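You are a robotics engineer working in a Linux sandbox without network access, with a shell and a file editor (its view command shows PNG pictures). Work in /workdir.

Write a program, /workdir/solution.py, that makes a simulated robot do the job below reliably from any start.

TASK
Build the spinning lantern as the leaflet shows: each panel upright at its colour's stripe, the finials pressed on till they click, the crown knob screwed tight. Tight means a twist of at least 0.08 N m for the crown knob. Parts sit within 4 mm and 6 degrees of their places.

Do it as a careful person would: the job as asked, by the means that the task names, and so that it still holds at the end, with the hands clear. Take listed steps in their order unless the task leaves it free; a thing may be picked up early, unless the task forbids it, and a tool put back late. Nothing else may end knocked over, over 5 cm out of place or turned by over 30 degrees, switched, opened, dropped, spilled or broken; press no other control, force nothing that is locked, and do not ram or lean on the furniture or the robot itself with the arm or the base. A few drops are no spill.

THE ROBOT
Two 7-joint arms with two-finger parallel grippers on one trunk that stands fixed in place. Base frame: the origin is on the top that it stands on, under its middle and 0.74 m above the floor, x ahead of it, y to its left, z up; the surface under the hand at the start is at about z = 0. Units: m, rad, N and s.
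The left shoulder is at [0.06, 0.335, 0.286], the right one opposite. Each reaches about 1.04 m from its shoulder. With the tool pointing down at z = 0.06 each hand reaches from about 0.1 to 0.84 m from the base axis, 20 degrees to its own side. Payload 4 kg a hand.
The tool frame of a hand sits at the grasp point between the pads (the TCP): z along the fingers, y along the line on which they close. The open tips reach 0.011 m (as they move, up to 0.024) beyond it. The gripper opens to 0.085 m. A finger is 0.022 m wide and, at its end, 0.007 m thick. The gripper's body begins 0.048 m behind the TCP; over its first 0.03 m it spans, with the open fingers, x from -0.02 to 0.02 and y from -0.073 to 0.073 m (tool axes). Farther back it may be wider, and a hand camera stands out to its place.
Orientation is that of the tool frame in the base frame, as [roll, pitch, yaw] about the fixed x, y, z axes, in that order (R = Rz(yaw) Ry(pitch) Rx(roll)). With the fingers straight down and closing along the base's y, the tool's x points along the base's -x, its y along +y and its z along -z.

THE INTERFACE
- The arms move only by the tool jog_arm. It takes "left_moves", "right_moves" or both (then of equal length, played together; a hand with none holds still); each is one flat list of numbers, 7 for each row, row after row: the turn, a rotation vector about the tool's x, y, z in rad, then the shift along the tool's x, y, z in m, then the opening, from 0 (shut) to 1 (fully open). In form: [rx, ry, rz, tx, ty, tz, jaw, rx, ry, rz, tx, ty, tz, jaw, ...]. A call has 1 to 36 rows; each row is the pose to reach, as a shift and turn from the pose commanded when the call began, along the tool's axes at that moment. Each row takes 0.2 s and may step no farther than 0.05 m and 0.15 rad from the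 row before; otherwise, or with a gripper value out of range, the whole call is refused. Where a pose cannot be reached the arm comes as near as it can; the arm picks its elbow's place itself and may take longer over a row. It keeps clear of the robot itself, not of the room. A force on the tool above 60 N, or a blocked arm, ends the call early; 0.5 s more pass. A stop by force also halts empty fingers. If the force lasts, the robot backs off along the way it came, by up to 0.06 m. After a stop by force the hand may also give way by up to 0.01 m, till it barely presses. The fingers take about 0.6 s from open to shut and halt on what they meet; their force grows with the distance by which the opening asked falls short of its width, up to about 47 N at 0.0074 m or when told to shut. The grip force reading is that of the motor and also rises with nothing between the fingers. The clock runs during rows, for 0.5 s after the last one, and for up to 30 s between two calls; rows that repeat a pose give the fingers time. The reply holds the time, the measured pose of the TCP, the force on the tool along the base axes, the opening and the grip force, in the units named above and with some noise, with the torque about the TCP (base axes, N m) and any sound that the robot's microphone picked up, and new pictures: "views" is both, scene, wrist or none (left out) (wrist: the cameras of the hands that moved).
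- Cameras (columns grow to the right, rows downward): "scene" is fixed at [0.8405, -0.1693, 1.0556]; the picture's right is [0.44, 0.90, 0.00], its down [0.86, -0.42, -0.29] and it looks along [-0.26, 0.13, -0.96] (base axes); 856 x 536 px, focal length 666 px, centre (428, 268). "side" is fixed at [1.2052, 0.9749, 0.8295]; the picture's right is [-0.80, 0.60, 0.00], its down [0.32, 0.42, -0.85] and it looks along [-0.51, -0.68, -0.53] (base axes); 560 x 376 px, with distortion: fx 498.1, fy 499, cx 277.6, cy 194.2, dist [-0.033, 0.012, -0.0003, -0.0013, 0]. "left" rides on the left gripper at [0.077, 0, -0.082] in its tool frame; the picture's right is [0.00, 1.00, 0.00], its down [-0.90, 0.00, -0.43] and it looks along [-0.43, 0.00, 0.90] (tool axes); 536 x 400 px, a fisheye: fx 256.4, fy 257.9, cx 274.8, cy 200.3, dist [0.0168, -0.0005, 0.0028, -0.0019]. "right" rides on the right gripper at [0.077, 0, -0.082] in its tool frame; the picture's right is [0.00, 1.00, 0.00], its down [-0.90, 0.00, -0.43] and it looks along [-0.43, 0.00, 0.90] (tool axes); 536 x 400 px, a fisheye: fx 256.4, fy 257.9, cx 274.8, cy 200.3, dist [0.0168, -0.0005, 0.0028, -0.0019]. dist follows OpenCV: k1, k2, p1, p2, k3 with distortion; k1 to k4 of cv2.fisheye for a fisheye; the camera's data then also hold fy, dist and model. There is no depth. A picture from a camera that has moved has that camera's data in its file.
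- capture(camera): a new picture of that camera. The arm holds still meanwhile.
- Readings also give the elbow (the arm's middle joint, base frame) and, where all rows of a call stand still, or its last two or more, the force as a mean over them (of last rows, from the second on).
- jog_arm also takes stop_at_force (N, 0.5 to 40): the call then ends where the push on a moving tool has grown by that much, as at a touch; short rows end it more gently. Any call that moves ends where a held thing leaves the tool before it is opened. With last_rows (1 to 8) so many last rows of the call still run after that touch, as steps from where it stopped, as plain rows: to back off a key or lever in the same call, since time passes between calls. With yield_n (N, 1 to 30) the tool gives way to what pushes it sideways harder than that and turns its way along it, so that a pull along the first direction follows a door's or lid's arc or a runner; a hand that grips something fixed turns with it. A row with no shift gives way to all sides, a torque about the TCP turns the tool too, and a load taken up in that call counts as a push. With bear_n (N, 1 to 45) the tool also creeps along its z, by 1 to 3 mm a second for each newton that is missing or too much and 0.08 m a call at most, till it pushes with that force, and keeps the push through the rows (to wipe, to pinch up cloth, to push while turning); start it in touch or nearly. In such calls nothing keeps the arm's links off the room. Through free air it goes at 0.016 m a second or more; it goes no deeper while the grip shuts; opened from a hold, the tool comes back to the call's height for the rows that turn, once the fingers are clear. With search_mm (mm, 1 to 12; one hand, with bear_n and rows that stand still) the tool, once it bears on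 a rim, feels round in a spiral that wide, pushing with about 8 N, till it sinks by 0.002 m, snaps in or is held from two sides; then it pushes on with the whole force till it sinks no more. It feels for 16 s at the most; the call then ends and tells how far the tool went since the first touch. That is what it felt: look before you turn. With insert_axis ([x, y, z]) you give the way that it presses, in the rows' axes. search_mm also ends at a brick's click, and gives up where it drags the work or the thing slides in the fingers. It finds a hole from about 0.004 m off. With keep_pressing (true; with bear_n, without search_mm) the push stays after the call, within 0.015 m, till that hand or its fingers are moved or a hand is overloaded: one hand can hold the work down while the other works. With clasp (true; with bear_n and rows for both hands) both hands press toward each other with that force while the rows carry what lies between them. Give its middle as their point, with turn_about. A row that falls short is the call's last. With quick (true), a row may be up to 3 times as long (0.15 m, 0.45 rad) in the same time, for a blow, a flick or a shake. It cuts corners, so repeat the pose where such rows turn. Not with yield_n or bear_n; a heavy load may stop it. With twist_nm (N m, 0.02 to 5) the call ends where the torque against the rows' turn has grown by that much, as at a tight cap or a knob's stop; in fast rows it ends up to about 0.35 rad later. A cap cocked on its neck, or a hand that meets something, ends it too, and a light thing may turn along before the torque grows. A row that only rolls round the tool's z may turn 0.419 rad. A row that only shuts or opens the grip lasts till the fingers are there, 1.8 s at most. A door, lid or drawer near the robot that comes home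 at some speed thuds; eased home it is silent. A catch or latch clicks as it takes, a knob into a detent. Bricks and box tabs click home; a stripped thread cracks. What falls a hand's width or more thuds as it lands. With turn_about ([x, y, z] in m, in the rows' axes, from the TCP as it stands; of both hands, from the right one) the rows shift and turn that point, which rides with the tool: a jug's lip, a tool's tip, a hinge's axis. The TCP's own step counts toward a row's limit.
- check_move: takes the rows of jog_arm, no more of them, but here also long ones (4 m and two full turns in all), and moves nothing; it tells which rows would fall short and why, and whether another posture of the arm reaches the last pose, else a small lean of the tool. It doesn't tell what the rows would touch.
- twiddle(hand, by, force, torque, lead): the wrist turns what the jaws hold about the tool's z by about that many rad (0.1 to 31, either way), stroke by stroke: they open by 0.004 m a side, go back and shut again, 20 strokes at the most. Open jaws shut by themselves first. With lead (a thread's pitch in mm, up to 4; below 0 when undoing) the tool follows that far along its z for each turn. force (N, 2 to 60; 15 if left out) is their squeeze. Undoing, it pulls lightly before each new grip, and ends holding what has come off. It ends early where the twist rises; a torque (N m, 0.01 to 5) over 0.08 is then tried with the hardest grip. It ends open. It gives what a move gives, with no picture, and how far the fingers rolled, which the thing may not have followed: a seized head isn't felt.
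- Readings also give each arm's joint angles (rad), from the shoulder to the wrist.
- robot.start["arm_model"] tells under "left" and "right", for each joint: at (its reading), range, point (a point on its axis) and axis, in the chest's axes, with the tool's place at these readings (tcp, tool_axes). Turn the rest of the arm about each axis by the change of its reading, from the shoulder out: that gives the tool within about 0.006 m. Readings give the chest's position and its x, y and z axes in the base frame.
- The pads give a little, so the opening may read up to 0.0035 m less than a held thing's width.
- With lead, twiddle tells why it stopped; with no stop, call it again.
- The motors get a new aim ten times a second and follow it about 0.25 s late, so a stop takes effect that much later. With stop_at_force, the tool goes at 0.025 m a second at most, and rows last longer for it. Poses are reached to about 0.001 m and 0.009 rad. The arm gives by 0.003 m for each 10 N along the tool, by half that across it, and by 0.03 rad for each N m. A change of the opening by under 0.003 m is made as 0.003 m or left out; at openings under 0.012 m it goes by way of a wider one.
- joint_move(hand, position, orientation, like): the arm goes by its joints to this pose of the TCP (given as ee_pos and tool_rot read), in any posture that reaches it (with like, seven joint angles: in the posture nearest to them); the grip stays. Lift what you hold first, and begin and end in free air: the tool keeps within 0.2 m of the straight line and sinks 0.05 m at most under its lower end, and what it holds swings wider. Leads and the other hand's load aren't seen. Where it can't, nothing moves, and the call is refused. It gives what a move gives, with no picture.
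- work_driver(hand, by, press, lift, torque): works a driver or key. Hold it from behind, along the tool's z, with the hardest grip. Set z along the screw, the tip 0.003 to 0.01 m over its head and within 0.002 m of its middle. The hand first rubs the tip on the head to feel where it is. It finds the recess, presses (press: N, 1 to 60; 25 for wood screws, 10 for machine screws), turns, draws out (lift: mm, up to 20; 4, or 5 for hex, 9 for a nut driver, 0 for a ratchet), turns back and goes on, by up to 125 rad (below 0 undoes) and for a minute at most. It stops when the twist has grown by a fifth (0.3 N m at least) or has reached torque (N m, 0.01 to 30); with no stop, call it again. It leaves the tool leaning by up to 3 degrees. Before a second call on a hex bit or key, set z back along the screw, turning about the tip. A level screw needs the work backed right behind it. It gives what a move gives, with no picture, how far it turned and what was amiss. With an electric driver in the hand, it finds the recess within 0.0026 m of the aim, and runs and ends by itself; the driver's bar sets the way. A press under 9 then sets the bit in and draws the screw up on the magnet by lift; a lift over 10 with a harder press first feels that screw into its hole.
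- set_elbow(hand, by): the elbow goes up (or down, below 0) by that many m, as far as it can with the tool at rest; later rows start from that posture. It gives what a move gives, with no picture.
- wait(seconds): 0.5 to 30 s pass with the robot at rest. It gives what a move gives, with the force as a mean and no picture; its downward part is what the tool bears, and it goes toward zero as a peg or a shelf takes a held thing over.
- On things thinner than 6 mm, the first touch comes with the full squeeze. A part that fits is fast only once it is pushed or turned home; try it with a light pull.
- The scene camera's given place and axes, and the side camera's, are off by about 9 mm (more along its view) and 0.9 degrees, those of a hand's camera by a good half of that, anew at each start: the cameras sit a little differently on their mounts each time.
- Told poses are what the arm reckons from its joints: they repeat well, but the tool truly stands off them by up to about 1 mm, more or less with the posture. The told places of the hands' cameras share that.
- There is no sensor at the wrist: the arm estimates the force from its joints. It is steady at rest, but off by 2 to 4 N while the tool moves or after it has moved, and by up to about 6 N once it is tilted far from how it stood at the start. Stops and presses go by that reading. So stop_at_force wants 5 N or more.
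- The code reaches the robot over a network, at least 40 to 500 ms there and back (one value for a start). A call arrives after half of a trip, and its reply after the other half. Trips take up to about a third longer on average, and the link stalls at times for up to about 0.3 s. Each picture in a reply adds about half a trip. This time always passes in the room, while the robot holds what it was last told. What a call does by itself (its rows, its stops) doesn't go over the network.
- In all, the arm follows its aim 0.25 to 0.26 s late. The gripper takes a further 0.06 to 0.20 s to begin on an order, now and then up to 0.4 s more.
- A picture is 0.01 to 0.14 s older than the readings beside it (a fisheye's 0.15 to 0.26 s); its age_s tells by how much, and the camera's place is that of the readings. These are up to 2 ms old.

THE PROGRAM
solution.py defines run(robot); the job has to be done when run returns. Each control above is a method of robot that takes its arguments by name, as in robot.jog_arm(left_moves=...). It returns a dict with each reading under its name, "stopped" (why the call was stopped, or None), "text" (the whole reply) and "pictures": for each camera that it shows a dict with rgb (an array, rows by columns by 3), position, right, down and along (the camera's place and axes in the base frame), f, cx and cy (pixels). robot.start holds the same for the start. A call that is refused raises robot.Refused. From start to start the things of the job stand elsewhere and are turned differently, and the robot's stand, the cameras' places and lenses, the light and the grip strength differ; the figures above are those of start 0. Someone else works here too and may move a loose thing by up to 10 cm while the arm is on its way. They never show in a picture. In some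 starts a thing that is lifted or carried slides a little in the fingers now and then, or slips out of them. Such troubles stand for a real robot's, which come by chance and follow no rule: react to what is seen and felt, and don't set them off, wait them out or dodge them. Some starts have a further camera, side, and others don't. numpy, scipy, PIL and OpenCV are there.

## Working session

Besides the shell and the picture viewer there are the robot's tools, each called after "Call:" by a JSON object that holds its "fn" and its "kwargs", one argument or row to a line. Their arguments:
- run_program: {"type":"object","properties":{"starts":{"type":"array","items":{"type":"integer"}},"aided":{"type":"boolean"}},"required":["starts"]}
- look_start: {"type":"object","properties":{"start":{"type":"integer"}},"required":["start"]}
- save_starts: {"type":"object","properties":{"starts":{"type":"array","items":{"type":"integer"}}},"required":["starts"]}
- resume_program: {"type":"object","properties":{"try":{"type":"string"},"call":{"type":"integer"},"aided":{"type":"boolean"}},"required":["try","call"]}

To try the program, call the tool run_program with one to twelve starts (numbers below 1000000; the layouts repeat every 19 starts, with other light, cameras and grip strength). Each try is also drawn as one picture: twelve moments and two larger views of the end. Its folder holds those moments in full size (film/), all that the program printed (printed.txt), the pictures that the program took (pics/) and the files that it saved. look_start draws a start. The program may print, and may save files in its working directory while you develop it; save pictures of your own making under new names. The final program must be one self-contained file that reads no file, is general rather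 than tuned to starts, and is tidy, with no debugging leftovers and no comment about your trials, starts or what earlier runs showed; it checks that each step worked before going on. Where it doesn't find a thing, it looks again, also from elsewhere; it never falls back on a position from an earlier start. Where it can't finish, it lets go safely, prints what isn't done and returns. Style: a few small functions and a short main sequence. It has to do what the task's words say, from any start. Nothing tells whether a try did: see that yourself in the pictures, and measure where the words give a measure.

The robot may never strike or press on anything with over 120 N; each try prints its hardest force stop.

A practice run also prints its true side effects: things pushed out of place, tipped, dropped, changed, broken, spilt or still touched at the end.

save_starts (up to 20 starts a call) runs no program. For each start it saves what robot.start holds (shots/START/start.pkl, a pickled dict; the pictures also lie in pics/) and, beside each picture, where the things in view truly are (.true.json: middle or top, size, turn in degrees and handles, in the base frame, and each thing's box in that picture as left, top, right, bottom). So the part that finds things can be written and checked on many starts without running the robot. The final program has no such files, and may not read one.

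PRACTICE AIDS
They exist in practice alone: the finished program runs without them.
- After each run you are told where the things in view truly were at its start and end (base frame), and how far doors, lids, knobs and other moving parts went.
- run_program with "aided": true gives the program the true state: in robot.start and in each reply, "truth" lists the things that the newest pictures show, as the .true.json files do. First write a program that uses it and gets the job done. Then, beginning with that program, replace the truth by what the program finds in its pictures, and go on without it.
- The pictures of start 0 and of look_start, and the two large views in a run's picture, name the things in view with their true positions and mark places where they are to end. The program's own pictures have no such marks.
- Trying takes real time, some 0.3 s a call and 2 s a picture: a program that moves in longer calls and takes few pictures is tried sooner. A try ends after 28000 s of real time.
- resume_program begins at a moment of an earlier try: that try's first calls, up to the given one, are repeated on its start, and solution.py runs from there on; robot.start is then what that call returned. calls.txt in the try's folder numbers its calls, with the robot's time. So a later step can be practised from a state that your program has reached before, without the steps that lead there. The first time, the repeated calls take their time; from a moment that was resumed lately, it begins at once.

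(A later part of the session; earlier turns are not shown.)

Call:
{"fn": "run_program", "kwargs": {
  "starts": [119,120,121,122,123,124,125,126,127,128,129,130]
}}

```text
start 119: the program ran to its end; ended at 1225 s after 487 calls; force stops 0; side effects: none; picture: runs/041_start119/film.png
truly, at the start (base frame, m): lantern plinth middle [0.606, 0.013, 0.013], turned 74.0 degrees; battery tea light middle [0.665, -0.22, 0.019], turned 90.0 degrees; battery tea light middle [0.665, -0.158, 0.019], turned 90.0 degrees; lantern spindle middle [0.556, 0.171, 0.068], turned 89.0 degrees; picture drum middle [0.581, -0.176, 0.028], turned -149.0 degrees; vane wheel middle [0.479, -0.149, 0.018], turned 95.0 degrees; grooved post middle [0.66, 0.169, 0.082], turned 89.0 degrees; grooved post middle [0.608, 0.17, 0.082], turned 89.0 degrees; grooved post middle [0.504, 0.172, 0.082], turned 89.0 degrees; grooved post middle [0.452, 0.173, 0.082], turned 89.0 degrees; red lantern panel middle [0.65, -0.325, 0.061], turned 90.0 degrees; yellow lantern panel middle [0.592, -0.325, 0.061], turned 90.0 degrees; green lantern panel middle [0.534, -0.325, 0.061], turned 90.0 degrees; blue lantern panel middle [0.476, -0.325, 0.061], turned 90.0 degrees; roof frame middle [0.504, 0.317, 0.023], turned 89.0 degrees; corner finial middle [0.635, 0.221, 0.016], turned 26.0 degrees
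truly, at the end (base frame, m): lantern plinth middle [0.606, 0.013, 0.013], turned 74.0 degrees; battery tea light middle [0.598, -0.014, 0.029], turned -174.0 degrees; battery tea light middle [0.614, 0.04, 0.029], turned 127.0 degrees; lantern spindle middle [0.606, 0.013, 0.068], turned 21.0 degrees; picture drum middle [0.606, 0.013, 0.091], turned -111.0 degrees; vane wheel middle [0.605, 0.012, 0.121], turned 53.0 degrees; grooved post middle [0.643, -0.056, 0.081], turned 75.0 degrees; grooved post middle [0.537, -0.025, 0.081], turned 76.0 degrees; grooved post middle [0.674, 0.05, 0.081], turned 75.0 degrees; grooved post middle [0.568, 0.081, 0.081], turned 73.0 degrees; red lantern panel middle [0.659, -0.002, 0.079], turned -106.0 degrees; yellow lantern panel middle [0.621, 0.066, 0.079], turned 164.0 degrees; green lantern panel middle [0.553, 0.029, 0.079], turned 74.0 degrees; blue lantern panel middle [0.591, -0.041, 0.079], turned 164.0 degrees; roof frame middle [0.606, 0.013, 0.151], turned 74.0 degrees; corner finial middle [0.537, -0.025, 0.153], turned 59.0 degrees

start 120: the program ran to its end; ended at 1258 s after 457 calls; force stops 0; side effects: none; picture: runs/041_start120/film.png
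truly, at the start (base frame, m): lantern plinth middle [0.556, 0.081, 0.013], turned 177.0 degrees; battery tea light middle [0.704, -0.33, 0.016], turned 43.0 degrees; battery tea light middle [0.567, -0.186, 0.019], turned 36.0 degrees; lantern spindle middle [0.565, 0.22, 0.068], turned 90.0 degrees; picture drum middle [0.592, -0.118, 0.028], turned 161.0 degrees; vane wheel middle [0.463, -0.113, 0.018], turned -22.0 degrees; grooved post middle [0.669, 0.22, 0.082], turned 90.0 degrees; grooved post middle [0.617, 0.22, 0.082], turned 90.0 degrees; grooved post middle [0.513, 0.22, 0.082], turned 90.0 degrees; grooved post middle [0.461, 0.22, 0.082], turned 90.0 degrees; red lantern panel middle [0.65, -0.275, 0.061], turned 90.0 degrees; yellow lantern panel middle [0.592, -0.275, 0.061], turned 90.0 degrees; green lantern panel middle [0.534, -0.275, 0.061], turned 90.0 degrees; blue lantern panel middle [0.476, -0.275, 0.061], turned 90.0 degrees; roof frame middle [0.544, 0.434, 0.023], turned -85.0 degrees; corner finial middle [0.67, 0.28, 0.019], turned 90.0 degrees
truly, at the end (base frame, m): lantern plinth middle [0.556, 0.081, 0.013], turned 177.0 degrees; battery tea light middle [0.584, 0.08, 0.029], turned 68.0 degrees; battery tea light middle [0.528, 0.083, 0.029], turned 170.0 degrees; lantern spindle middle [0.556, 0.082, 0.068], turned 94.0 degrees; picture drum middle [0.556, 0.082, 0.091], turned -156.0 degrees; vane wheel middle [0.556, 0.082, 0.121], turned -71.0 degrees; grooved post middle [0.609, 0.024, 0.081], turned -1.0 degrees; grooved post middle [0.613, 0.134, 0.081], turned 89.0 degrees; grooved post middle [0.499, 0.029, 0.081], turned 89.0 degrees; grooved post middle [0.503, 0.139, 0.081], turned 87.0 degrees; red lantern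 panel middle [0.558, 0.137, 0.079], turned 178.0 degrees; yellow lantern panel middle [0.5, 0.084, 0.079], turned 87.0 degrees; green lantern panel middle [0.553, 0.027, 0.079], turned 178.0 degrees; blue lantern panel middle [0.611, 0.08, 0.079], turned -92.0 degrees; roof frame middle [0.556, 0.082, 0.151], turned -93.0 degrees; corner finial middle [0.609, 0.024, 0.153], turned 104.0 degrees

start 121: the program ran to its end; ended at 1150 s after 451 calls; force stops 0; side effects: none; picture: runs/041_start121/film.png
truly, at the start (base frame, m): lantern plinth middle [0.534, 0.061, 0.013], turned -23.0 degrees; battery tea light middle [0.697, -0.208, 0.016], turned -35.0 degrees; battery tea light middle [0.683, -0.116, 0.019], turned 99.0 degrees; lantern spindle middle [0.555, 0.222, 0.068], turned 91.0 degrees; picture drum middle [0.581, -0.139, 0.028], turned 90.0 degrees; vane wheel middle [0.46, -0.111, 0.018], turned 47.0 degrees; grooved post middle [0.659, 0.223, 0.082], turned 91.0 degrees; grooved post middle [0.607, 0.223, 0.082], turned 91.0 degrees; grooved post middle [0.503, 0.221, 0.082], turned 91.0 degrees; grooved post middle [0.451, 0.221, 0.082], turned 91.0 degrees; red lantern panel middle [0.644, -0.274, 0.061], turned 90.0 degrees; yellow lantern panel middle [0.586, -0.274, 0.061], turned 90.0 degrees; green lantern panel middle [0.528, -0.273, 0.061], turned 90.0 degrees; blue lantern panel middle [0.47, -0.273, 0.061], turned 90.0 degrees; roof frame middle [0.472, 0.377, 0.023], turned -151.0 degrees; corner finial middle [0.66, 0.283, 0.019], turned 91.0 degrees
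truly, at the end (base frame, m): lantern plinth middle [0.534, 0.061, 0.013], turned -23.0 degrees; battery tea light middle [0.509, 0.071, 0.029], turned -21.0 degrees; battery tea light middle [0.56, 0.051, 0.029], turned 153.0 degrees; lantern spindle middle [0.534, 0.061, 0.068], turned 109.0 degrees; picture drum middle [0.534, 0.062, 0.091], turned 100.0 degrees; vane wheel middle [0.533, 0.061, 0.121], turned 57.0 degrees; grooved post middle [0.505, 0.133, 0.081], turned 67.0 degrees; grooved post middle [0.462, 0.032, 0.081], turned 68.0 degrees; grooved post middle [0.563, -0.011, 0.081], turned 68.0 degrees; grooved post middle [0.606, 0.09, 0.081], turned 69.0 degrees; red lantern panel middle [0.512, 0.011, 0.079], turned -23.0 degrees; yellow lantern panel middle [0.585, 0.04, 0.079], turned -113.0 degrees; green lantern panel middle [0.555, 0.112, 0.079], turned 157.0 degrees; blue lantern panel middle [0.483, 0.083, 0.079], turned -113.0 degrees; roof frame middle [0.533, 0.062, 0.151], turned 157.0 degrees; corner finial middle [0.606, 0.09, 0.153], turned 126.0 degrees

start 122: the program ran to its end; ended at 42 s after 30 calls; force stops 0; side effects: none; picture: runs/041_start122/film.png
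truly, at the start (base frame, m): lantern plinth middle [0.513, 0.113, 0.013], turned -86.0 degrees; battery tea light middle [0.678, -0.061, 0.019], turned -95.0 degrees; battery tea light middle [0.69, -0.174, 0.019], turned -96.0 degrees; lantern spindle middle [0.565, 0.27, 0.068], turned 90.0 degrees; picture drum middle [0.644, 0.002, 0.02], turned 96.0 degrees; vane wheel middle [0.523, -0.085, 0.018], turned 88.0 degrees; grooved post middle [0.669, 0.27, 0.082], turned 90.0 degrees; grooved post middle [0.617, 0.27, 0.082], turned 90.0 degrees; grooved post middle [0.513, 0.27, 0.082], turned 90.0 degrees; grooved post middle [0.461, 0.27, 0.082], turned 90.0 degrees; red lantern panel middle [0.65, -0.225, 0.061], turned 90.0 degrees; yellow lantern panel middle [0.592, -0.225, 0.061], turned 90.0 degrees; green lantern panel middle [0.534, -0.225, 0.061], turned 90.0 degrees; blue lantern panel middle [0.476, -0.225, 0.061], turned 90.0 degrees; roof frame middle [0.488, 0.456, 0.023], turned 19.0 degrees; corner finial middle [0.652, 0.332, 0.016], turned 1.0 degrees
truly, at the end (base frame, m): lantern plinth middle [0.513, 0.113, 0.013], turned -86.0 degrees; battery tea light middle [0.678, -0.061, 0.019], turned -95.0 degrees; battery tea light middle [0.69, -0.174, 0.019], turned -96.0 degrees; lantern spindle middle [0.565, 0.27, 0.068], turned 90.0 degrees; picture drum middle [0.644, 0.002, 0.02], turned 96.0 degrees; vane wheel middle [0.523, -0.085, 0.018], turned 88.0 degrees; grooved post middle [0.669, 0.27, 0.082], turned 90.0 degrees; grooved post middle [0.617, 0.27, 0.082], turned 90.0 degrees; grooved post middle [0.513, 0.27, 0.082], turned 90.0 degrees; grooved post middle [0.461, 0.27, 0.082], turned 90.0 degrees; red lantern panel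 middle [0.65, -0.225, 0.061], turned 90.0 degrees; yellow lantern panel middle [0.592, -0.225, 0.061], turned 90.0 degrees; green lantern panel middle [0.534, -0.225, 0.061], turned 90.0 degrees; blue lantern panel middle [0.476, -0.225, 0.061], turned 90.0 degrees; roof frame middle [0.488, 0.456, 0.023], turned 19.0 degrees; corner finial middle [0.652, 0.332, 0.016], turned 1.0 degrees
Not done: the left arm's way is blocked
Not done: the left arm's way is blocked
Not fitted: post (4 of 4)
Not fitted: roof frame (1 of 1)
Not fitted: drum (1 of 1)
Not fitted: vane wheel (1 of 1)
Not fitted: blue panel (1 of 1)
Not fitted: green panel (1 of 1)
Not fitted: yellow panel (1 of 1)
Not fitted: red panel (1 of 1)
Not fitted: tea light (2 of 2)
Not fitted: spindle (1 of 1)
Not fitted: crown knob (1 of 1)
Not fitted: finial (4 of 4)

start 123: the program ran to its end; ended at 1220 s after 533 calls; force stops 0; side effects: none; picture: runs/041_start123/film.png
truly, at the start (base frame, m): lantern plinth middle [0.503, 0.075, 0.013], turned -84.0 degrees; battery tea light middle [0.683, -0.069, 0.019], turned -29.0 degrees; battery tea light middle [0.706, -0.256, 0.015], turned -27.0 degrees; lantern spindle middle [0.565, 0.27, 0.068], turned 90.0 degrees; picture drum middle [0.614, -0.062, 0.028], turned -177.0 degrees; vane wheel middle [0.487, -0.09, 0.018], turned 90.0 degrees; grooved post middle [0.669, 0.27, 0.082], turned 90.0 degrees; grooved post middle [0.617, 0.27, 0.082], turned 90.0 degrees; grooved post middle [0.513, 0.27, 0.082], turned 90.0 degrees; grooved post middle [0.461, 0.27, 0.082], turned 90.0 degrees; red lantern panel middle [0.65, -0.225, 0.061], turned 90.0 degrees; yellow lantern panel middle [0.592, -0.225, 0.061], turned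 90.0 degrees; green lantern panel middle [0.534, -0.225, 0.061], turned 90.0 degrees; blue lantern panel middle [0.476, -0.225, 0.061], turned 90.0 degrees; roof frame middle [0.455, 0.416, 0.023], turned -100.0 degrees; corner finial middle [0.663, 0.318, 0.016], turned -44.0 degrees
truly, at the end (base frame, m): lantern plinth middle [0.503, 0.075, 0.013], turned -84.0 degrees; battery tea light middle [0.507, 0.047, 0.029], turned -14.0 degrees; battery tea light middle [0.5, 0.103, 0.029], turned 18.0 degrees; lantern spindle middle [0.503, 0.075, 0.068], turned 35.0 degrees; picture drum middle [0.504, 0.075, 0.091], turned -169.0 degrees; vane wheel middle [0.503, 0.075, 0.121], turned 87.0 degrees; grooved post middle [0.442, 0.124, 0.081], turned 6.0 degrees; grooved post middle [0.552, 0.136, 0.081], turned 98.0 degrees; grooved post middle [0.454, 0.014, 0.081], turned 7.0 degrees; grooved post middle [0.563, 0.026, 0.081], turned 97.0 degrees; red lantern panel middle [0.448, 0.069, 0.079], turned 97.0 degrees; yellow lantern panel middle [0.508, 0.02, 0.079], turned 6.0 degrees; green lantern panel middle [0.558, 0.081, 0.079], turned -84.0 degrees; blue lantern panel middle [0.496, 0.13, 0.079], turned -173.0 degrees; roof frame middle [0.502, 0.076, 0.151], turned -174.0 degrees; corner finial middle [0.442, 0.124, 0.153], turned 107.0 degrees

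start 124: the program ran to its end; ended at 1203 s after 452 calls; force stops 0; side effects: none; picture: runs/041_start124/film.png
truly, at the start (base frame, m): lantern plinth middle [0.552, 0.107, 0.013], turned -82.0 degrees; battery tea light middle [0.712, -0.179, 0.014], turned 100.0 degrees; battery tea light middle [0.665, -0.058, 0.019], turned 90.0 degrees; lantern spindle middle [0.556, 0.269, 0.068], turned 93.0 degrees; picture drum middle [0.587, -0.09, 0.028], turned 90.0 degrees; vane wheel middle [0.482, -0.052, 0.018], turned -124.0 degrees; grooved post middle [0.66, 0.275, 0.082], turned 93.0 degrees; grooved post middle [0.608, 0.272, 0.082], turned 93.0 degrees; grooved post middle [0.504, 0.267, 0.082], turned 93.0 degrees; grooved post middle [0.452, 0.264, 0.082], turned 93.0 degrees; red lantern panel middle [0.65, -0.225, 0.061], turned 90.0 degrees; yellow lantern panel middle [0.592, -0.225, 0.061], turned 90.0 degrees; green lantern panel middle [0.534, -0.225, 0.061], turned 90.0 degrees; blue lantern panel middle [0.476, -0.225, 0.061], turned 90.0 degrees; roof frame middle [0.459, 0.475, 0.023], turned 71.0 degrees; corner finial middle [0.658, 0.335, 0.019], turned 93.0 degrees
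truly, at the end (base frame, m): lantern plinth middle [0.552, 0.107, 0.013], turned -82.0 degrees; battery tea light middle [0.548, 0.136, 0.029], turned -164.0 degrees; battery tea light middle [0.556, 0.08, 0.029], turned 94.0 degrees; lantern spindle middle [0.552, 0.108, 0.068], turned 108.0 degrees; picture drum middle [0.552, 0.108, 0.091], turned 82.0 degrees; vane wheel middle [0.552, 0.107, 0.121], turned -77.0 degrees; grooved post middle [0.49, 0.154, 0.081], turned 99.0 degrees; grooved post middle [0.614, 0.06, 0.081], turned 99.0 degrees; grooved post middle [0.599, 0.169, 0.081], turned 99.0 degrees; grooved post middle [0.505, 0.045, 0.081], turned 98.0 degrees; red lantern panel middle [0.497, 0.101, 0.079], turned -83.0 degrees; yellow lantern panel middle [0.559, 0.052, 0.079], turned -172.0 degrees; green lantern panel middle [0.607, 0.115, 0.079], turned -82.0 degrees; blue lantern panel middle [0.544, 0.162, 0.079], turned -172.0 degrees; roof frame middle [0.553, 0.107, 0.151], turned 8.0 degrees; corner finial middle [0.49, 0.154, 0.153], turned 69.0 degrees

start 125: the program ran to its end; ended at 1396 s after 525 calls; force stops 0; side effects: none; picture: runs/041_start125/film.png
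truly, at the start (base frame, m): lantern plinth middle [0.51, 0.009, 0.013], turned 100.0 degrees; battery tea light middle [0.705, -0.267, 0.016], turned 1.0 degrees; battery tea light middle [0.706, -0.137, 0.015], turned 19.0 degrees; lantern spindle middle [0.556, 0.171, 0.068], turned 88.0 degrees; picture drum middle [0.621, -0.138, 0.028], turned -76.0 degrees; vane wheel middle [0.492, -0.16, 0.018], turned -145.0 degrees; grooved post middle [0.66, 0.168, 0.082], turned 88.0 degrees; grooved post middle [0.608, 0.17, 0.082], turned 88.0 degrees; grooved post middle [0.504, 0.173, 0.082], turned 88.0 degrees; grooved post middle [0.452, 0.174, 0.082], turned 88.0 degrees; red lantern panel middle [0.65, -0.325, 0.061], turned 90.0 degrees; yellow lantern panel middle [0.592, -0.325, 0.061], turned 90.0 degrees; green lantern panel middle [0.534, -0.325, 0.061], turned 90.0 degrees; blue lantern panel middle [0.476, -0.325, 0.061], turned 90.0 degrees; roof frame middle [0.456, 0.361, 0.023], turned 15.0 degrees; corner finial middle [0.624, 0.24, 0.016], turned -129.0 degrees
truly, at the end (base frame, m): lantern plinth middle [0.51, 0.009, 0.013], turned 100.0 degrees; battery tea light middle [0.515, -0.018, 0.029], turned 94.0 degrees; battery tea light middle [0.506, 0.037, 0.029], turned 100.0 degrees; lantern spindle middle [0.51, 0.009, 0.068], turned 22.0 degrees; picture drum middle [0.511, 0.009, 0.091], turned 24.0 degrees; vane wheel middle [0.51, 0.009, 0.121], turned -129.0 degrees; grooved post middle [0.574, -0.036, 0.081], turned 10.0 degrees; grooved post middle [0.555, 0.072, 0.081], turned 100.0 degrees; grooved post middle [0.465, -0.054, 0.081], turned 11.0 degrees; grooved post middle [0.447, 0.054, 0.081], turned 9.0 degrees; red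 lantern panel middle [0.565, 0.019, 0.079], turned 100.0 degrees; yellow lantern panel middle [0.501, 0.064, 0.079], turned 10.0 degrees; green lantern panel middle [0.456, 0.001, 0.079], turned 99.0 degrees; blue lantern panel middle [0.519, -0.046, 0.079], turned 10.0 degrees; roof frame middle [0.51, 0.009, 0.151], turned 10.0 degrees; corner finial middle [0.465, -0.054, 0.153], turned 61.0 degrees

start 126: the program ran to its end; ended at 1279 s after 522 calls; force stops 0; side effects: none; picture: runs/041_start126/film.png
truly, at the start (base frame, m): lantern plinth middle [0.555, 0.077, 0.013], turned 89.0 degrees; battery tea light middle [0.705, -0.122, 0.016], turned -44.0 degrees; battery tea light middle [0.712, -0.243, 0.014], turned 155.0 degrees; lantern spindle middle [0.565, 0.216, 0.068], turned 92.0 degrees; picture drum middle [0.627, -0.059, 0.025], turned -104.0 degrees; vane wheel middle [0.478, -0.103, 0.018], turned -52.0 degrees; grooved post middle [0.669, 0.22, 0.082], turned 92.0 degrees; grooved post middle [0.617, 0.218, 0.082], turned 92.0 degrees; grooved post middle [0.513, 0.214, 0.082], turned 92.0 degrees; grooved post middle [0.461, 0.212, 0.082], turned 92.0 degrees; red lantern panel middle [0.65, -0.275, 0.061], turned 90.0 degrees; yellow lantern panel middle [0.592, -0.275, 0.061], turned 90.0 degrees; green lantern panel middle [0.534, -0.275, 0.061], turned 90.0 degrees; blue lantern panel middle [0.476, -0.275, 0.061], turned 90.0 degrees; roof frame middle [0.461, 0.394, 0.023], turned -168.0 degrees; corner finial middle [0.643, 0.258, 0.016], turned 60.0 degrees
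truly, at the end (base frame, m): lantern plinth middle [0.555, 0.077, 0.013], turned 89.0 degrees; battery tea light middle [0.555, 0.049, 0.029], turned 40.0 degrees; battery tea light middle [0.556, 0.105, 0.029], turned -139.0 degrees; lantern spindle middle [0.555, 0.076, 0.068], turned -148.0 degrees; picture drum middle [0.555, 0.077, 0.091], turned -148.0 degrees; vane wheel middle [0.554, 0.076, 0.121], turned -2.0 degrees; grooved post middle [0.609, 0.021, 0.081], turned 1.0 degrees; grooved post middle [0.611, 0.131, 0.081], turned 89.0 degrees; grooved post middle [0.501, 0.133, 0.081], turned 89.0 degrees; grooved post middle [0.499, 0.023, 0.081], turned 89.0 degrees; red lantern panel middle [0.61, 0.076, 0.079], turned -91.0 degrees; yellow lantern panel middle [0.556, 0.132, 0.079], turned 179.0 degrees; green lantern panel middle [0.5, 0.079, 0.079], turned 88.0 degrees; blue lantern panel middle [0.553, 0.022, 0.079], turned 178.0 degrees; roof frame middle [0.555, 0.078, 0.151], turned 179.0 degrees; corner finial middle [0.501, 0.133, 0.153], turned -123.0 degrees

start 127: the program ran to its end; ended at 1433 s after 648 calls; force stops 0; side effects: none; picture: runs/041_start127/film.png
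truly, at the start (base frame, m): lantern plinth middle [0.568, 0.111, 0.013], turned 165.0 degrees; battery tea light middle [0.704, -0.277, 0.016], turned -13.0 degrees; battery tea light middle [0.705, -0.21, 0.016], turned 71.0 degrees; lantern spindle middle [0.565, 0.27, 0.068], turned 90.0 degrees; picture drum middle [0.632, -0.064, 0.028], turned 90.0 degrees; vane wheel middle [0.487, -0.09, 0.018], turned 90.0 degrees; grooved post middle [0.669, 0.27, 0.082], turned 90.0 degrees; grooved post middle [0.617, 0.27, 0.082], turned 90.0 degrees; grooved post middle [0.513, 0.27, 0.082], turned 90.0 degrees; grooved post middle [0.461, 0.27, 0.082], turned 90.0 degrees; red lantern panel middle [0.65, -0.225, 0.061], turned 90.0 degrees; yellow lantern panel middle [0.592, -0.225, 0.061], turned 90.0 degrees; green lantern panel middle [0.534, -0.225, 0.061], turned 90.0 degrees; blue lantern panel middle [0.476, -0.225, 0.061], turned 90.0 degrees; roof frame middle [0.456, 0.472, 0.023], turned -159.0 degrees; corner finial middle [0.67, 0.33, 0.019], turned 90.0 degrees
truly, at the end (base frame, m): lantern plinth middle [0.567, 0.107, 0.013], turned 163.0 degrees; battery tea light middle [0.54, 0.114, 0.029], turned 0.0 degrees; battery tea light middle [0.594, 0.1, 0.033], turned -9.0 degrees; lantern spindle middle [0.567, 0.107, 0.068], turned 29.0 degrees; picture drum middle [0.567, 0.107, 0.091], turned 95.0 degrees; vane wheel middle [0.567, 0.107, 0.121], turned 156.0 degrees; grooved post middle [0.53, 0.175, 0.081], turned 74.0 degrees; grooved post middle [0.604, 0.038, 0.081], turned 73.0 degrees; grooved post middle [0.635, 0.144, 0.081], turned 74.0 degrees; grooved post middle [0.498, 0.07, 0.081], turned 73.0 degrees; red lantern panel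 middle [0.582, 0.16, 0.079], turned 164.0 degrees; yellow lantern panel middle [0.514, 0.123, 0.079], turned -106.0 degrees; green lantern panel middle [0.551, 0.054, 0.079], turned 163.0 degrees; blue lantern panel middle [0.62, 0.091, 0.079], turned -106.0 degrees; roof frame middle [0.567, 0.107, 0.151], turned 164.0 degrees; corner finial middle [0.604, 0.038, 0.153], turned 6.0 degrees

start 128: the program ran to its end; ended at 1045 s after 442 calls; force stops 0; side effects: none; picture: runs/041_start128/film.png
truly, at the start (base frame, m): lantern plinth middle [0.546, 0.014, 0.013], turned -7.0 degrees; battery tea light middle [0.693, -0.232, 0.019], turned -177.0 degrees; battery tea light middle [0.703, -0.17, 0.019], turned 43.0 degrees; lantern spindle middle [0.557, 0.168, 0.068], turned 88.0 degrees; picture drum middle [0.612, -0.172, 0.028], turned -177.0 degrees; vane wheel middle [0.513, -0.143, 0.018], turned -165.0 degrees; grooved post middle [0.661, 0.165, 0.082], turned 88.0 degrees; grooved post middle [0.609, 0.167, 0.082], turned 88.0 degrees; grooved post middle [0.505, 0.169, 0.082], turned 88.0 degrees; grooved post middle [0.453, 0.171, 0.082], turned 88.0 degrees; red lantern panel middle [0.683, -0.32, 0.061], turned 89.0 degrees; yellow lantern panel middle [0.625, -0.319, 0.061], turned 89.0 degrees; green lantern panel middle [0.567, -0.318, 0.061], turned 89.0 degrees; blue lantern panel middle [0.509, -0.316, 0.061], turned 89.0 degrees; roof frame middle [0.48, 0.359, 0.023], turned -144.0 degrees; corner finial middle [0.663, 0.225, 0.019], turned 88.0 degrees
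truly, at the end (base frame, m): lantern plinth middle [0.546, 0.014, 0.013], turned -7.0 degrees; battery tea light middle [0.519, 0.018, 0.029], turned -77.0 degrees; battery tea light middle [0.574, 0.011, 0.029], turned 46.0 degrees; lantern spindle middle [0.546, 0.015, 0.068], turned 19.0 degrees; picture drum middle [0.545, 0.015, 0.091], turned -147.0 degrees; vane wheel middle [0.546, 0.015, 0.121], turned -134.0 degrees; grooved post middle [0.594, -0.047, 0.081], turned 85.0 degrees; grooved post middle [0.607, 0.062, 0.081], turned 83.0 degrees; grooved post middle [0.484, -0.033, 0.081], turned 83.0 degrees; grooved post middle [0.498, 0.076, 0.081], turned 82.0 degrees; red lantern panel middle [0.539, -0.04, 0.079], turned 172.0 degrees; yellow lantern panel middle [0.601, 0.008, 0.079], turned -97.0 degrees; green lantern panel middle [0.553, 0.069, 0.079], turned 173.0 degrees; blue lantern panel middle [0.491, 0.022, 0.079], turned 82.0 degrees; roof frame middle [0.546, 0.015, 0.151], turned 173.0 degrees; corner finial middle [0.607, 0.062, 0.153], turned 82.0 degrees

start 129: the program ran to its end; ended at 1112 s after 449 calls; force stops 0; side effects: none; picture: runs/041_start129/film.png
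truly, at the start (base frame, m): lantern plinth middle [0.57, 0.019, 0.013], turned 165.0 degrees; battery tea light middle [0.695, -0.384, 0.015], turned 20.0 degrees; battery tea light middle [0.67, -0.186, 0.019], turned 22.0 degrees; lantern spindle middle [0.552, 0.168, 0.068], turned 88.0 degrees; picture drum middle [0.594, -0.136, 0.028], turned -138.0 degrees; vane wheel middle [0.495, -0.141, 0.018], turned 162.0 degrees; grooved post middle [0.656, 0.164, 0.082], turned 88.0 degrees; grooved post middle [0.604, 0.166, 0.082], turned 88.0 degrees; grooved post middle [0.5, 0.169, 0.082], turned 88.0 degrees; grooved post middle [0.448, 0.171, 0.082], turned 88.0 degrees; red lantern panel middle [0.642, -0.325, 0.061], turned 87.0 degrees; yellow lantern panel middle [0.584, -0.322, 0.061], turned 87.0 degrees; green lantern panel middle [0.526, -0.319, 0.061], turned 87.0 degrees; blue lantern panel middle [0.468, -0.316, 0.061], turned 87.0 degrees; roof frame middle [0.51, 0.364, 0.023], turned 70.0 degrees; corner finial middle [0.659, 0.224, 0.019], turned 88.0 degrees
truly, at the end (base frame, m): lantern plinth middle [0.57, 0.019, 0.013], turned 165.0 degrees; battery tea light middle [0.597, 0.013, 0.029], turned 8.0 degrees; battery tea light middle [0.543, 0.025, 0.029], turned 38.0 degrees; lantern spindle middle [0.57, 0.019, 0.068], turned 100.0 degrees; picture drum middle [0.57, 0.019, 0.091], turned -66.0 degrees; vane wheel middle [0.57, 0.019, 0.121], turned 100.0 degrees; grooved post middle [0.637, 0.058, 0.081], turned 77.0 degrees; grooved post middle [0.61, -0.048, 0.081], turned 76.0 degrees; grooved post middle [0.531, 0.086, 0.081], turned 76.0 degrees; grooved post middle [0.503, -0.021, 0.081], turned 75.0 degrees; red lantern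 panel middle [0.584, 0.072, 0.079], turned 166.0 degrees; yellow lantern panel middle [0.516, 0.033, 0.079], turned 76.0 degrees; green lantern panel middle [0.556, -0.035, 0.079], turned -14.0 degrees; blue lantern panel middle [0.624, 0.006, 0.079], turned -104.0 degrees; roof frame middle [0.57, 0.019, 0.151], turned 76.0 degrees; corner finial middle [0.61, -0.048, 0.153], turned 60.0 degrees

start 130: the program ran to its end; ended at 1239 s after 484 calls; force stops 0; side effects: none; picture: runs/041_start130/film.png
truly, at the start (base frame, m): lantern plinth middle [0.499, 0.002, 0.013], turned 103.0 degrees; battery tea light middle [0.647, -0.403, 0.011], turned -113.0 degrees; battery tea light middle [0.705, -0.23, 0.015], turned -89.0 degrees; lantern spindle middle [0.563, 0.162, 0.068], turned 89.0 degrees; picture drum middle [0.582, -0.142, 0.028], turned -16.0 degrees; vane wheel middle [0.486, -0.153, 0.018], turned 159.0 degrees; grooved post middle [0.667, 0.159, 0.082], turned 89.0 degrees; grooved post middle [0.615, 0.161, 0.082], turned 89.0 degrees; grooved post middle [0.511, 0.163, 0.082], turned 89.0 degrees; grooved post middle [0.459, 0.165, 0.082], turned 89.0 degrees; red lantern panel middle [0.648, -0.318, 0.061], turned 89.0 degrees; yellow lantern panel middle [0.59, -0.318, 0.061], turned 89.0 degrees; green lantern panel middle [0.532, -0.317, 0.061], turned 89.0 degrees; blue lantern panel middle [0.474, -0.316, 0.061], turned 89.0 degrees; roof frame middle [0.483, 0.337, 0.023], turned 104.0 degrees; corner finial middle [0.656, 0.224, 0.016], turned -94.0 degrees
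truly, at the end (base frame, m): lantern plinth middle [0.499, 0.002, 0.013], turned 103.0 degrees; battery tea light middle [0.505, -0.025, 0.029], turned 37.0 degrees; battery tea light middle [0.493, 0.03, 0.029], turned -91.0 degrees; lantern spindle middle [0.5, 0.003, 0.068], turned 27.0 degrees; picture drum middle [0.5, 0.002, 0.091], turned -1.0 degrees; vane wheel middle [0.499, 0.003, 0.121], turned 169.0 degrees; grooved post middle [0.565, -0.04, 0.081], turned 14.0 degrees; grooved post middle [0.434, 0.044, 0.081], turned 12.0 degrees; grooved post middle [0.457, -0.063, 0.081], turned 14.0 degrees; grooved post middle [0.541, 0.068, 0.081], turned 102.0 degrees; red lantern panel middle [0.553, 0.013, 0.079], turned -78.0 degrees; yellow lantern panel middle [0.488, 0.056, 0.079], turned 12.0 degrees; green lantern panel middle [0.445, -0.009, 0.079], turned 102.0 degrees; blue lantern panel middle [0.511, -0.052, 0.079], turned 12.0 degrees; roof frame middle [0.499, 0.002, 0.151], turned 102.0 degrees; corner finial middle [0.434, 0.044, 0.153], turned -134.0 degrees
```

```bash
cd /workdir; cat runs/041_start122/calls.txt; ls runs/041_start122 runs/041_start122/pics; sed -n 60,220p runs/041_start127/calls.txt | awk '{printf "%s:%s:%s ", $1,$2,substr($4,1,3)}'
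```

```text
1 2.8 s jog_arm
2 5.2 s jog_arm
3 7.6 s jog_arm
4 10.4 s jog_arm
5 11.5 s set_elbow
6 12.6 s jog_arm
7 13.6 s jog_arm
8 14.8 s jog_arm
9 16.0 s set_elbow
10 17.4 s jog_arm
11 18.4 s jog_arm
12 19.7 s jog_arm
13 20.8 s set_elbow
14 22.3 s jog_arm
15 23.3 s jog_arm
16 24.5 s jog_arm
17 25.7 s set_elbow
18 27.3 s jog_arm
19 28.8 s jog_arm
20 29.8 s jog_arm
21 31.1 s jog_arm
22 32.2 s set_elbow
23 33.6 s jog_arm
24 34.7 s jog_arm
25 35.9 s jog_arm
26 37.0 s set_elbow
27 38.5 s jog_arm
28 39.5 s jog_arm
29 40.8 s jog_arm
30 41.9 s set_elbow
runs/041_start122:
calls.txt
film
film.png
pics
printed.txt
solution.py

runs/041_start122/pics:
000_left.json
000_left.png
000_right.json
000_right.png
000_scene.json
000_scene.png
000_side.json
000_side.png
60:95.1:cap 61:97.8:jog 62:99.0:jog 63:99.0:cap 64:101.5:jog 65:103.7:jog 66:104.9:set 67:106.7:jog 68:108.0:set 69:108.1:cap 70:110.7:jog 71:112.1:jog 72:112.2:cap 73:114.3:jog 74:114.4:cap 75:115.8:jog 76:118.0:jog 77:118.0:cap 78:120.1:jog 79:120.1:cap 80:122.5:jog 81:122.6:cap 82:124.7:jog 83:124.7:cap 84:156.2:jog 85:156.2:cap 86:157.3:jog 87:159.9:jog 88:160.9:jog 89:162.8:jog 90:169.9:jog 91:169.9:cap 92:172.2:jog 93:175.8:jog 94:176.8:jog 95:178.6:jog 96:178.7:cap 97:183.0:jog 98:185.4:jog 99:188.0:jog 100:188.1:cap 101:189.3:jog 102:191.9:jog 103:192.9:jog 104:195.0:jog 105:200.1:jog 106:202.2:jog 107:204.2:jog 108:206.4:jog 109:207.5:set 110:211.1:jog 111:211.2:cap 112:213.5:jog 113:215.9:jog 114:217.3:jog 115:219.3:jog 116:219.4:cap 117:221.7:jog 118:224.4:jog 119:225.8:jog 120:227.8:jog 121:227.9:cap 122:230.2:jog 123:232.7:jog 124:234.1:jog 125:236.1:jog 126:236.2:cap 127:238.5:jog 128:240.7:jog 129:242.1:jog 130:244.1:jog 131:244.2:cap 132:246.4:jog 133:249.1:jog 134:250.5:jog 135:252.5:jog 136:252.6:cap 137:254.9:jog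 138:257.6:jog 139:259.0:jog 140:261.0:jog 141:261.1:cap 142:263.4:jog 143:265.9:jog 144:267.2:jog 145:269.3:jog 146:269.3:cap 147:271.6:jog 148:274.2:jog 149:275.6:jog 150:277.6:jog 151:277.7:cap 152:279.9:jog 153:282.2:jog 154:283.6:jog 155:285.6:jog 156:285.7:cap 157:287.9:jog 158:290.7:jog 159:292.1:jog 160:294.1:jog 161:294.2:cap 162:296.5:jog 163:298.6:jog 164:300.0:jog 165:302.0:jog 166:302.1:cap 167:304.4:jog 168:307.1:jog 169:308.5:jog 170:310.5:jog 171:310.8:cap 172:313.0:jog 173:315.7:jog 174:317.1:jog 175:319.1:jog 176:319.2:cap 177:321.5:jog 178:323.9:jog 179:325.3:jog 180:329.3:jog 181:330.5:set 182:332.8:jog 183:334.8:jog 184:336.4:jog 185:337.6:set 186:338.9:jog 187:339.7:set 188:342.9:jog 189:343.8:set 190:347.9:jog 191:348.9:jog 192:350.7:jog 193:352.5:jog 194:352.6:cap 195:353.7:jog 196:356.2:jog 197:357.2:jog 198:359.2:jog 199:364.4:jog 200:366.6:jog 201:368.4:jog 202:369.1:jog 203:371.3:jog 204:372.5:set 205:376.1:jog 206:376.2:cap 207:378.4:jog 208:381.1:jog 209:382.5:jog 210:384.5:jog 211:384.6:cap 212:386.9:jog 213:389.6:jog 214:391.1:jog 215:393.1:jog 216:393.2:cap 217:395.4:jog 218:398.4:jog 219:399.8:jog 220:401.8:jog 
```

View /workdir/runs/041_start122/film.png

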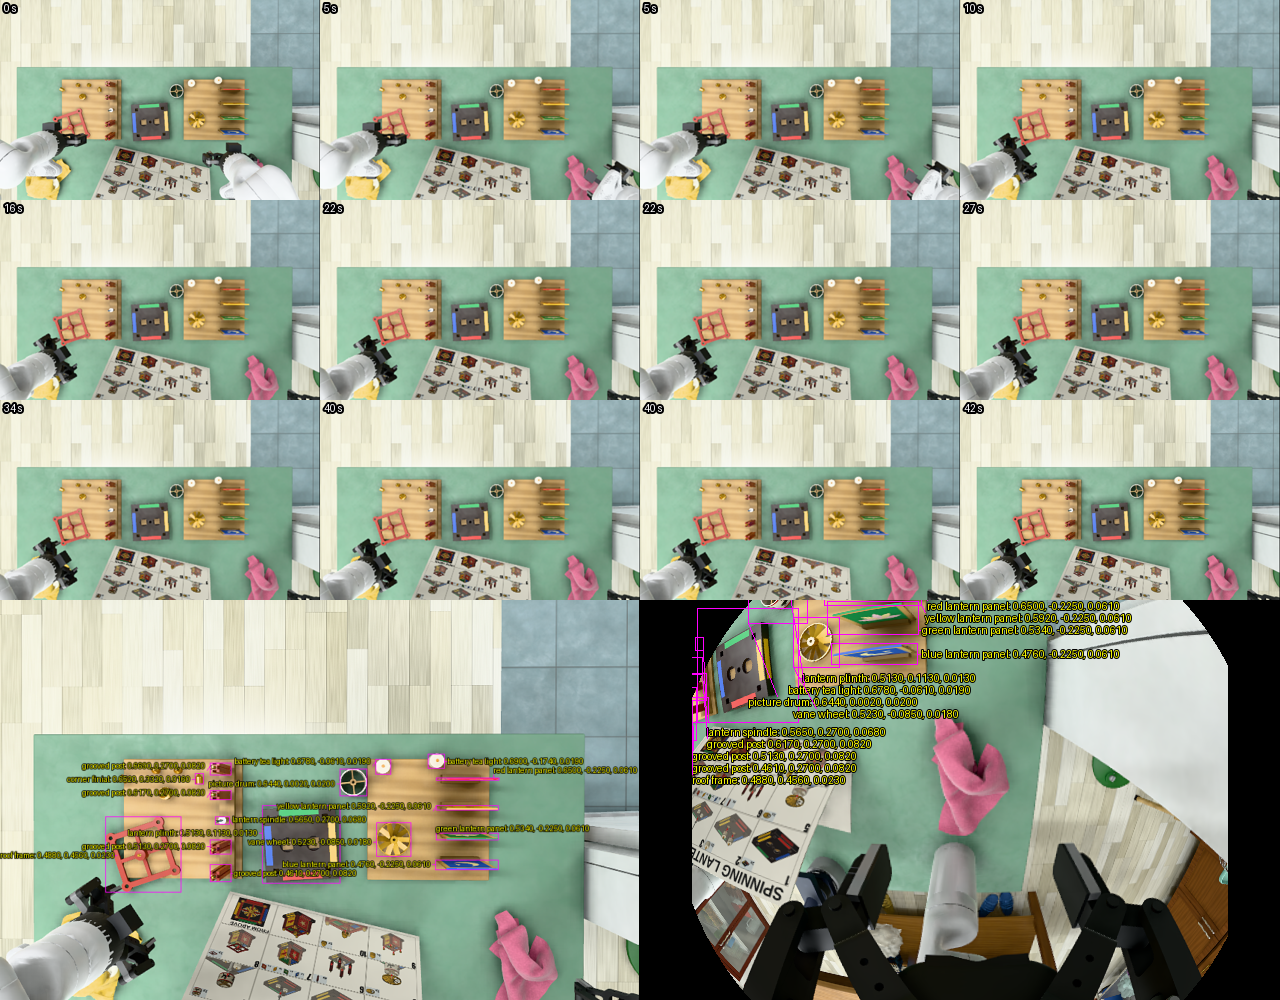

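Call:
{"fn": "save_starts", "kwargs": {
  "starts": [122,123,127,103,84,65,46,27]
}}

```text
shots/122: start.pkl, pics/000_scene.true.json, pics/000_right.true.json, pics/000_left.true.json, pics/000_side.true.json
shots/123: start.pkl, pics/000_scene.true.json, pics/000_right.true.json, pics/000_left.true.json, pics/000_side.true.json
shots/127: start.pkl, pics/000_scene.true.json, pics/000_right.true.json, pics/000_left.true.json, pics/000_side.true.json
shots/103: start.pkl, pics/000_scene.true.json, pics/000_right.true.json, pics/000_left.true.json, pics/000_side.true.json
shots/84: start.pkl, pics/000_scene.true.json, pics/000_right.true.json, pics/000_left.true.json, pics/000_side.true.json
shots/65: start.pkl, pics/000_scene.true.json, pics/000_right.true.json, pics/000_left.true.json, pics/000_side.true.json
shots/46: start.pkl, pics/000_scene.true.json, pics/000_right.true.json, pics/000_left.true.json, pics/000_side.true.json
shots/27: start.pkl, pics/000_scene.true.json, pics/000_right.true.json, pics/000_left.true.json, pics/000_side.true.json
```

```bash
cd /workdir; cat dev/dbg.py | cut -c1-220; for r in runs/0{25,26,29,33,40}_*; do echo "$(basename $r) $(grep -m6 -E '^    [lr] #' $r/log.txt | awk '{printf "%s%s ", $1, $3}')"; done | awk '{k=$0; sub(/^[^ ]* /,"",k); gsub(/[0-9]+/,"",k); c[k]++} END{for(k in c) print c[k], k}' | sort -rn | head -20
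```

```text
import pickle
def A(*a): return np.array(a,float)
def s6(p): 
    s=to_six(p); return '[%.1f %.1f %.1f | %.1f %.1f %.1f]'%(*(s[:3]*1e3),*(s[3:]/DEG))
np.set_printoptions(precision=4,suppress=True,linewidth=200)
NV=[0]
def keep(H,view):
    NV[0]+=1; view.n=NV[0]
    log('  view',NV[0],H.name)
    with open('views%d.pkl'%(NV[0]//50),'ab') as f:
        pickle.dump(dict(n=NV[0],rgb=view.rgb.astype(np.uint8),focal=view.focal,centre=view.centre,fisheye=view.fisheye,tool=view.tool,camera=H.camera,gap=H.gap,hand=H.name),f)
def note_fit(label,view,part,pose,found,blockers=None):
    log('  fit',label,part.name,'v%d'%view.n,'sup %.2f/%d'%(found.support,found.count),'d',s6(inv(pose)@found.pose),'at',s6(found.pose))
    with open('fits.pkl','ab') as f:
        pickle.dump(dict(label=label,n=view.n,part=part.name,start=pose,pose=found.pose,support=found.support,blockers=[([(s.points,s.tint) for s in b],w) for b,w in view.blockers]),f)
def log(*a):
    with open('log.txt','a') as f: print(*a,file=f)
def st(H,label='',full=False):
    new={k:v for k,v in H.reply.items() if not k.startswith(('left','right','chest')) and k not in('stopped','text','time','pictures','truth','stops so far') and v}
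    q=H.reply[H.name+'_joint angles']; why=H.reply['stopped'] or ''
    if 'as much as was asked' in why: why='TOUCH '+why[11:17]
    log('   ',H.name[0],'#%d'%CALLS[0],label,'t',H.reply['time'],'p',H.pose[:3,3],'err',s6(inv(H.aim)@H.pose),'gap',H.gap,H.reply[H.name+'_gripper_force'],'F',np.array(H.reply[H.name+'_ft_force']),'q6 %.1f q7 %.1f ey %.2
    if full: log('      TEXT',' | '.join(l for l in H.reply['text'].split('\n') if not l.startswith(('left_','right_','chest','time')))[:700], H.reply[H.name+'_moment'])
CALLS=[0]
class Counted:
    def __init__(s,r): s.r=r; s.start=r.start; s.Refused=r.Refused
    def __getattr__(s,n):
        f=getattr(s.r,n)
        def g(**k):
            CALLS[0]+=1; return f(**k)
        return g
import io,base64,zlib,traceback,time
ALLP={p.name:p for p in [PLINTH,*KIT]}
def flat(bench):
    T={id(t):i for i,t in enumerate(bench.loose+bench.built)}
    return dict(calls=CALLS[0],nv=NV[0],things=[(t.part.name,t.pose) for t in bench.loose+bench.built],nloose=len(bench.loose),ground=bench.ground.astype(np.float16),board=bench.board,racks={p.name:z for p,z in bench.rac
        arms=[dict(camera=a.camera,aim=a.aim,opening=a.opening,bound=a.bound) for a in bench.arms],seats=[(s.pose,T.get(id(s.thing))) for s in bench.seats])
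def save_state(bench,seat):
    i=bench.seats.index(seat); log('STEP',i,seat.part.name,'call',CALLS[0],'cpu %.0f'%time.process_time(),'wall %.0f'%(time.time()-T0))
    open('state%02d.pkz'%i,'wb').write(zlib.compress(pickle.dumps(flat(bench))))
def restore(bench,d):
    CALLS[0]=d['calls']; NV[0]=d['nv']; T=[Thing(ALLP[n],p) for n,p in d['things']]
    bench.loose,bench.built=T[:d['nloose']],T[d['nloose']:]; bench.plinth=bench.built[0]; bench.ground=d['ground'].astype(np.float32); bench.board=d.get('board'); bench.racks={ALLP[n]:z for n,z in d['racks'].items()} if 
    for a,e in zip(bench.arms,d['arms']): a.__dict__.update(e)
    bench.seats=leaflet(bench)
    for s in bench.seats:
        for p,i in d['seats']:
            if i is not None and T[i].part is s.part and np.linalg.norm((p-s.pose)[:3,3])<.005: s.thing=T[i]
RESUME=None
def build(bench):
    if bench.plinth is None:
        bench.survey(); bench.seats=leaflet(bench)
    for seat in bench.seats:
        if seat.thing is not None: continue
        if seat.part is ROOF: centre_vane(bench, next(thing for thing in bench.built if thing.part is VANE))
        mount(bench, seat)
T0=time.time()
def run(robot):
    bench=Bench(Counted(robot))
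    if RESUME: restore(bench,pickle.loads(zlib.decompress(base64.b64decode(RESUME))))
    for job in (build,clear_hands):
        try: job(bench)
        except Trouble as t: print('Not done:',t); log('TROUBLE',t)
        except Exception:
            log(traceback.format_exc()); print(traceback.format_exc()[-400:])
    log('END wall %.0f'%(time.time()-T0))
36 rplay rplay rplay lplay lplay lplay 
13 rplay rplay rplay lplay lELBOW lplay 
11 rplay rELBOW rplay rplay lplay lplay 
```

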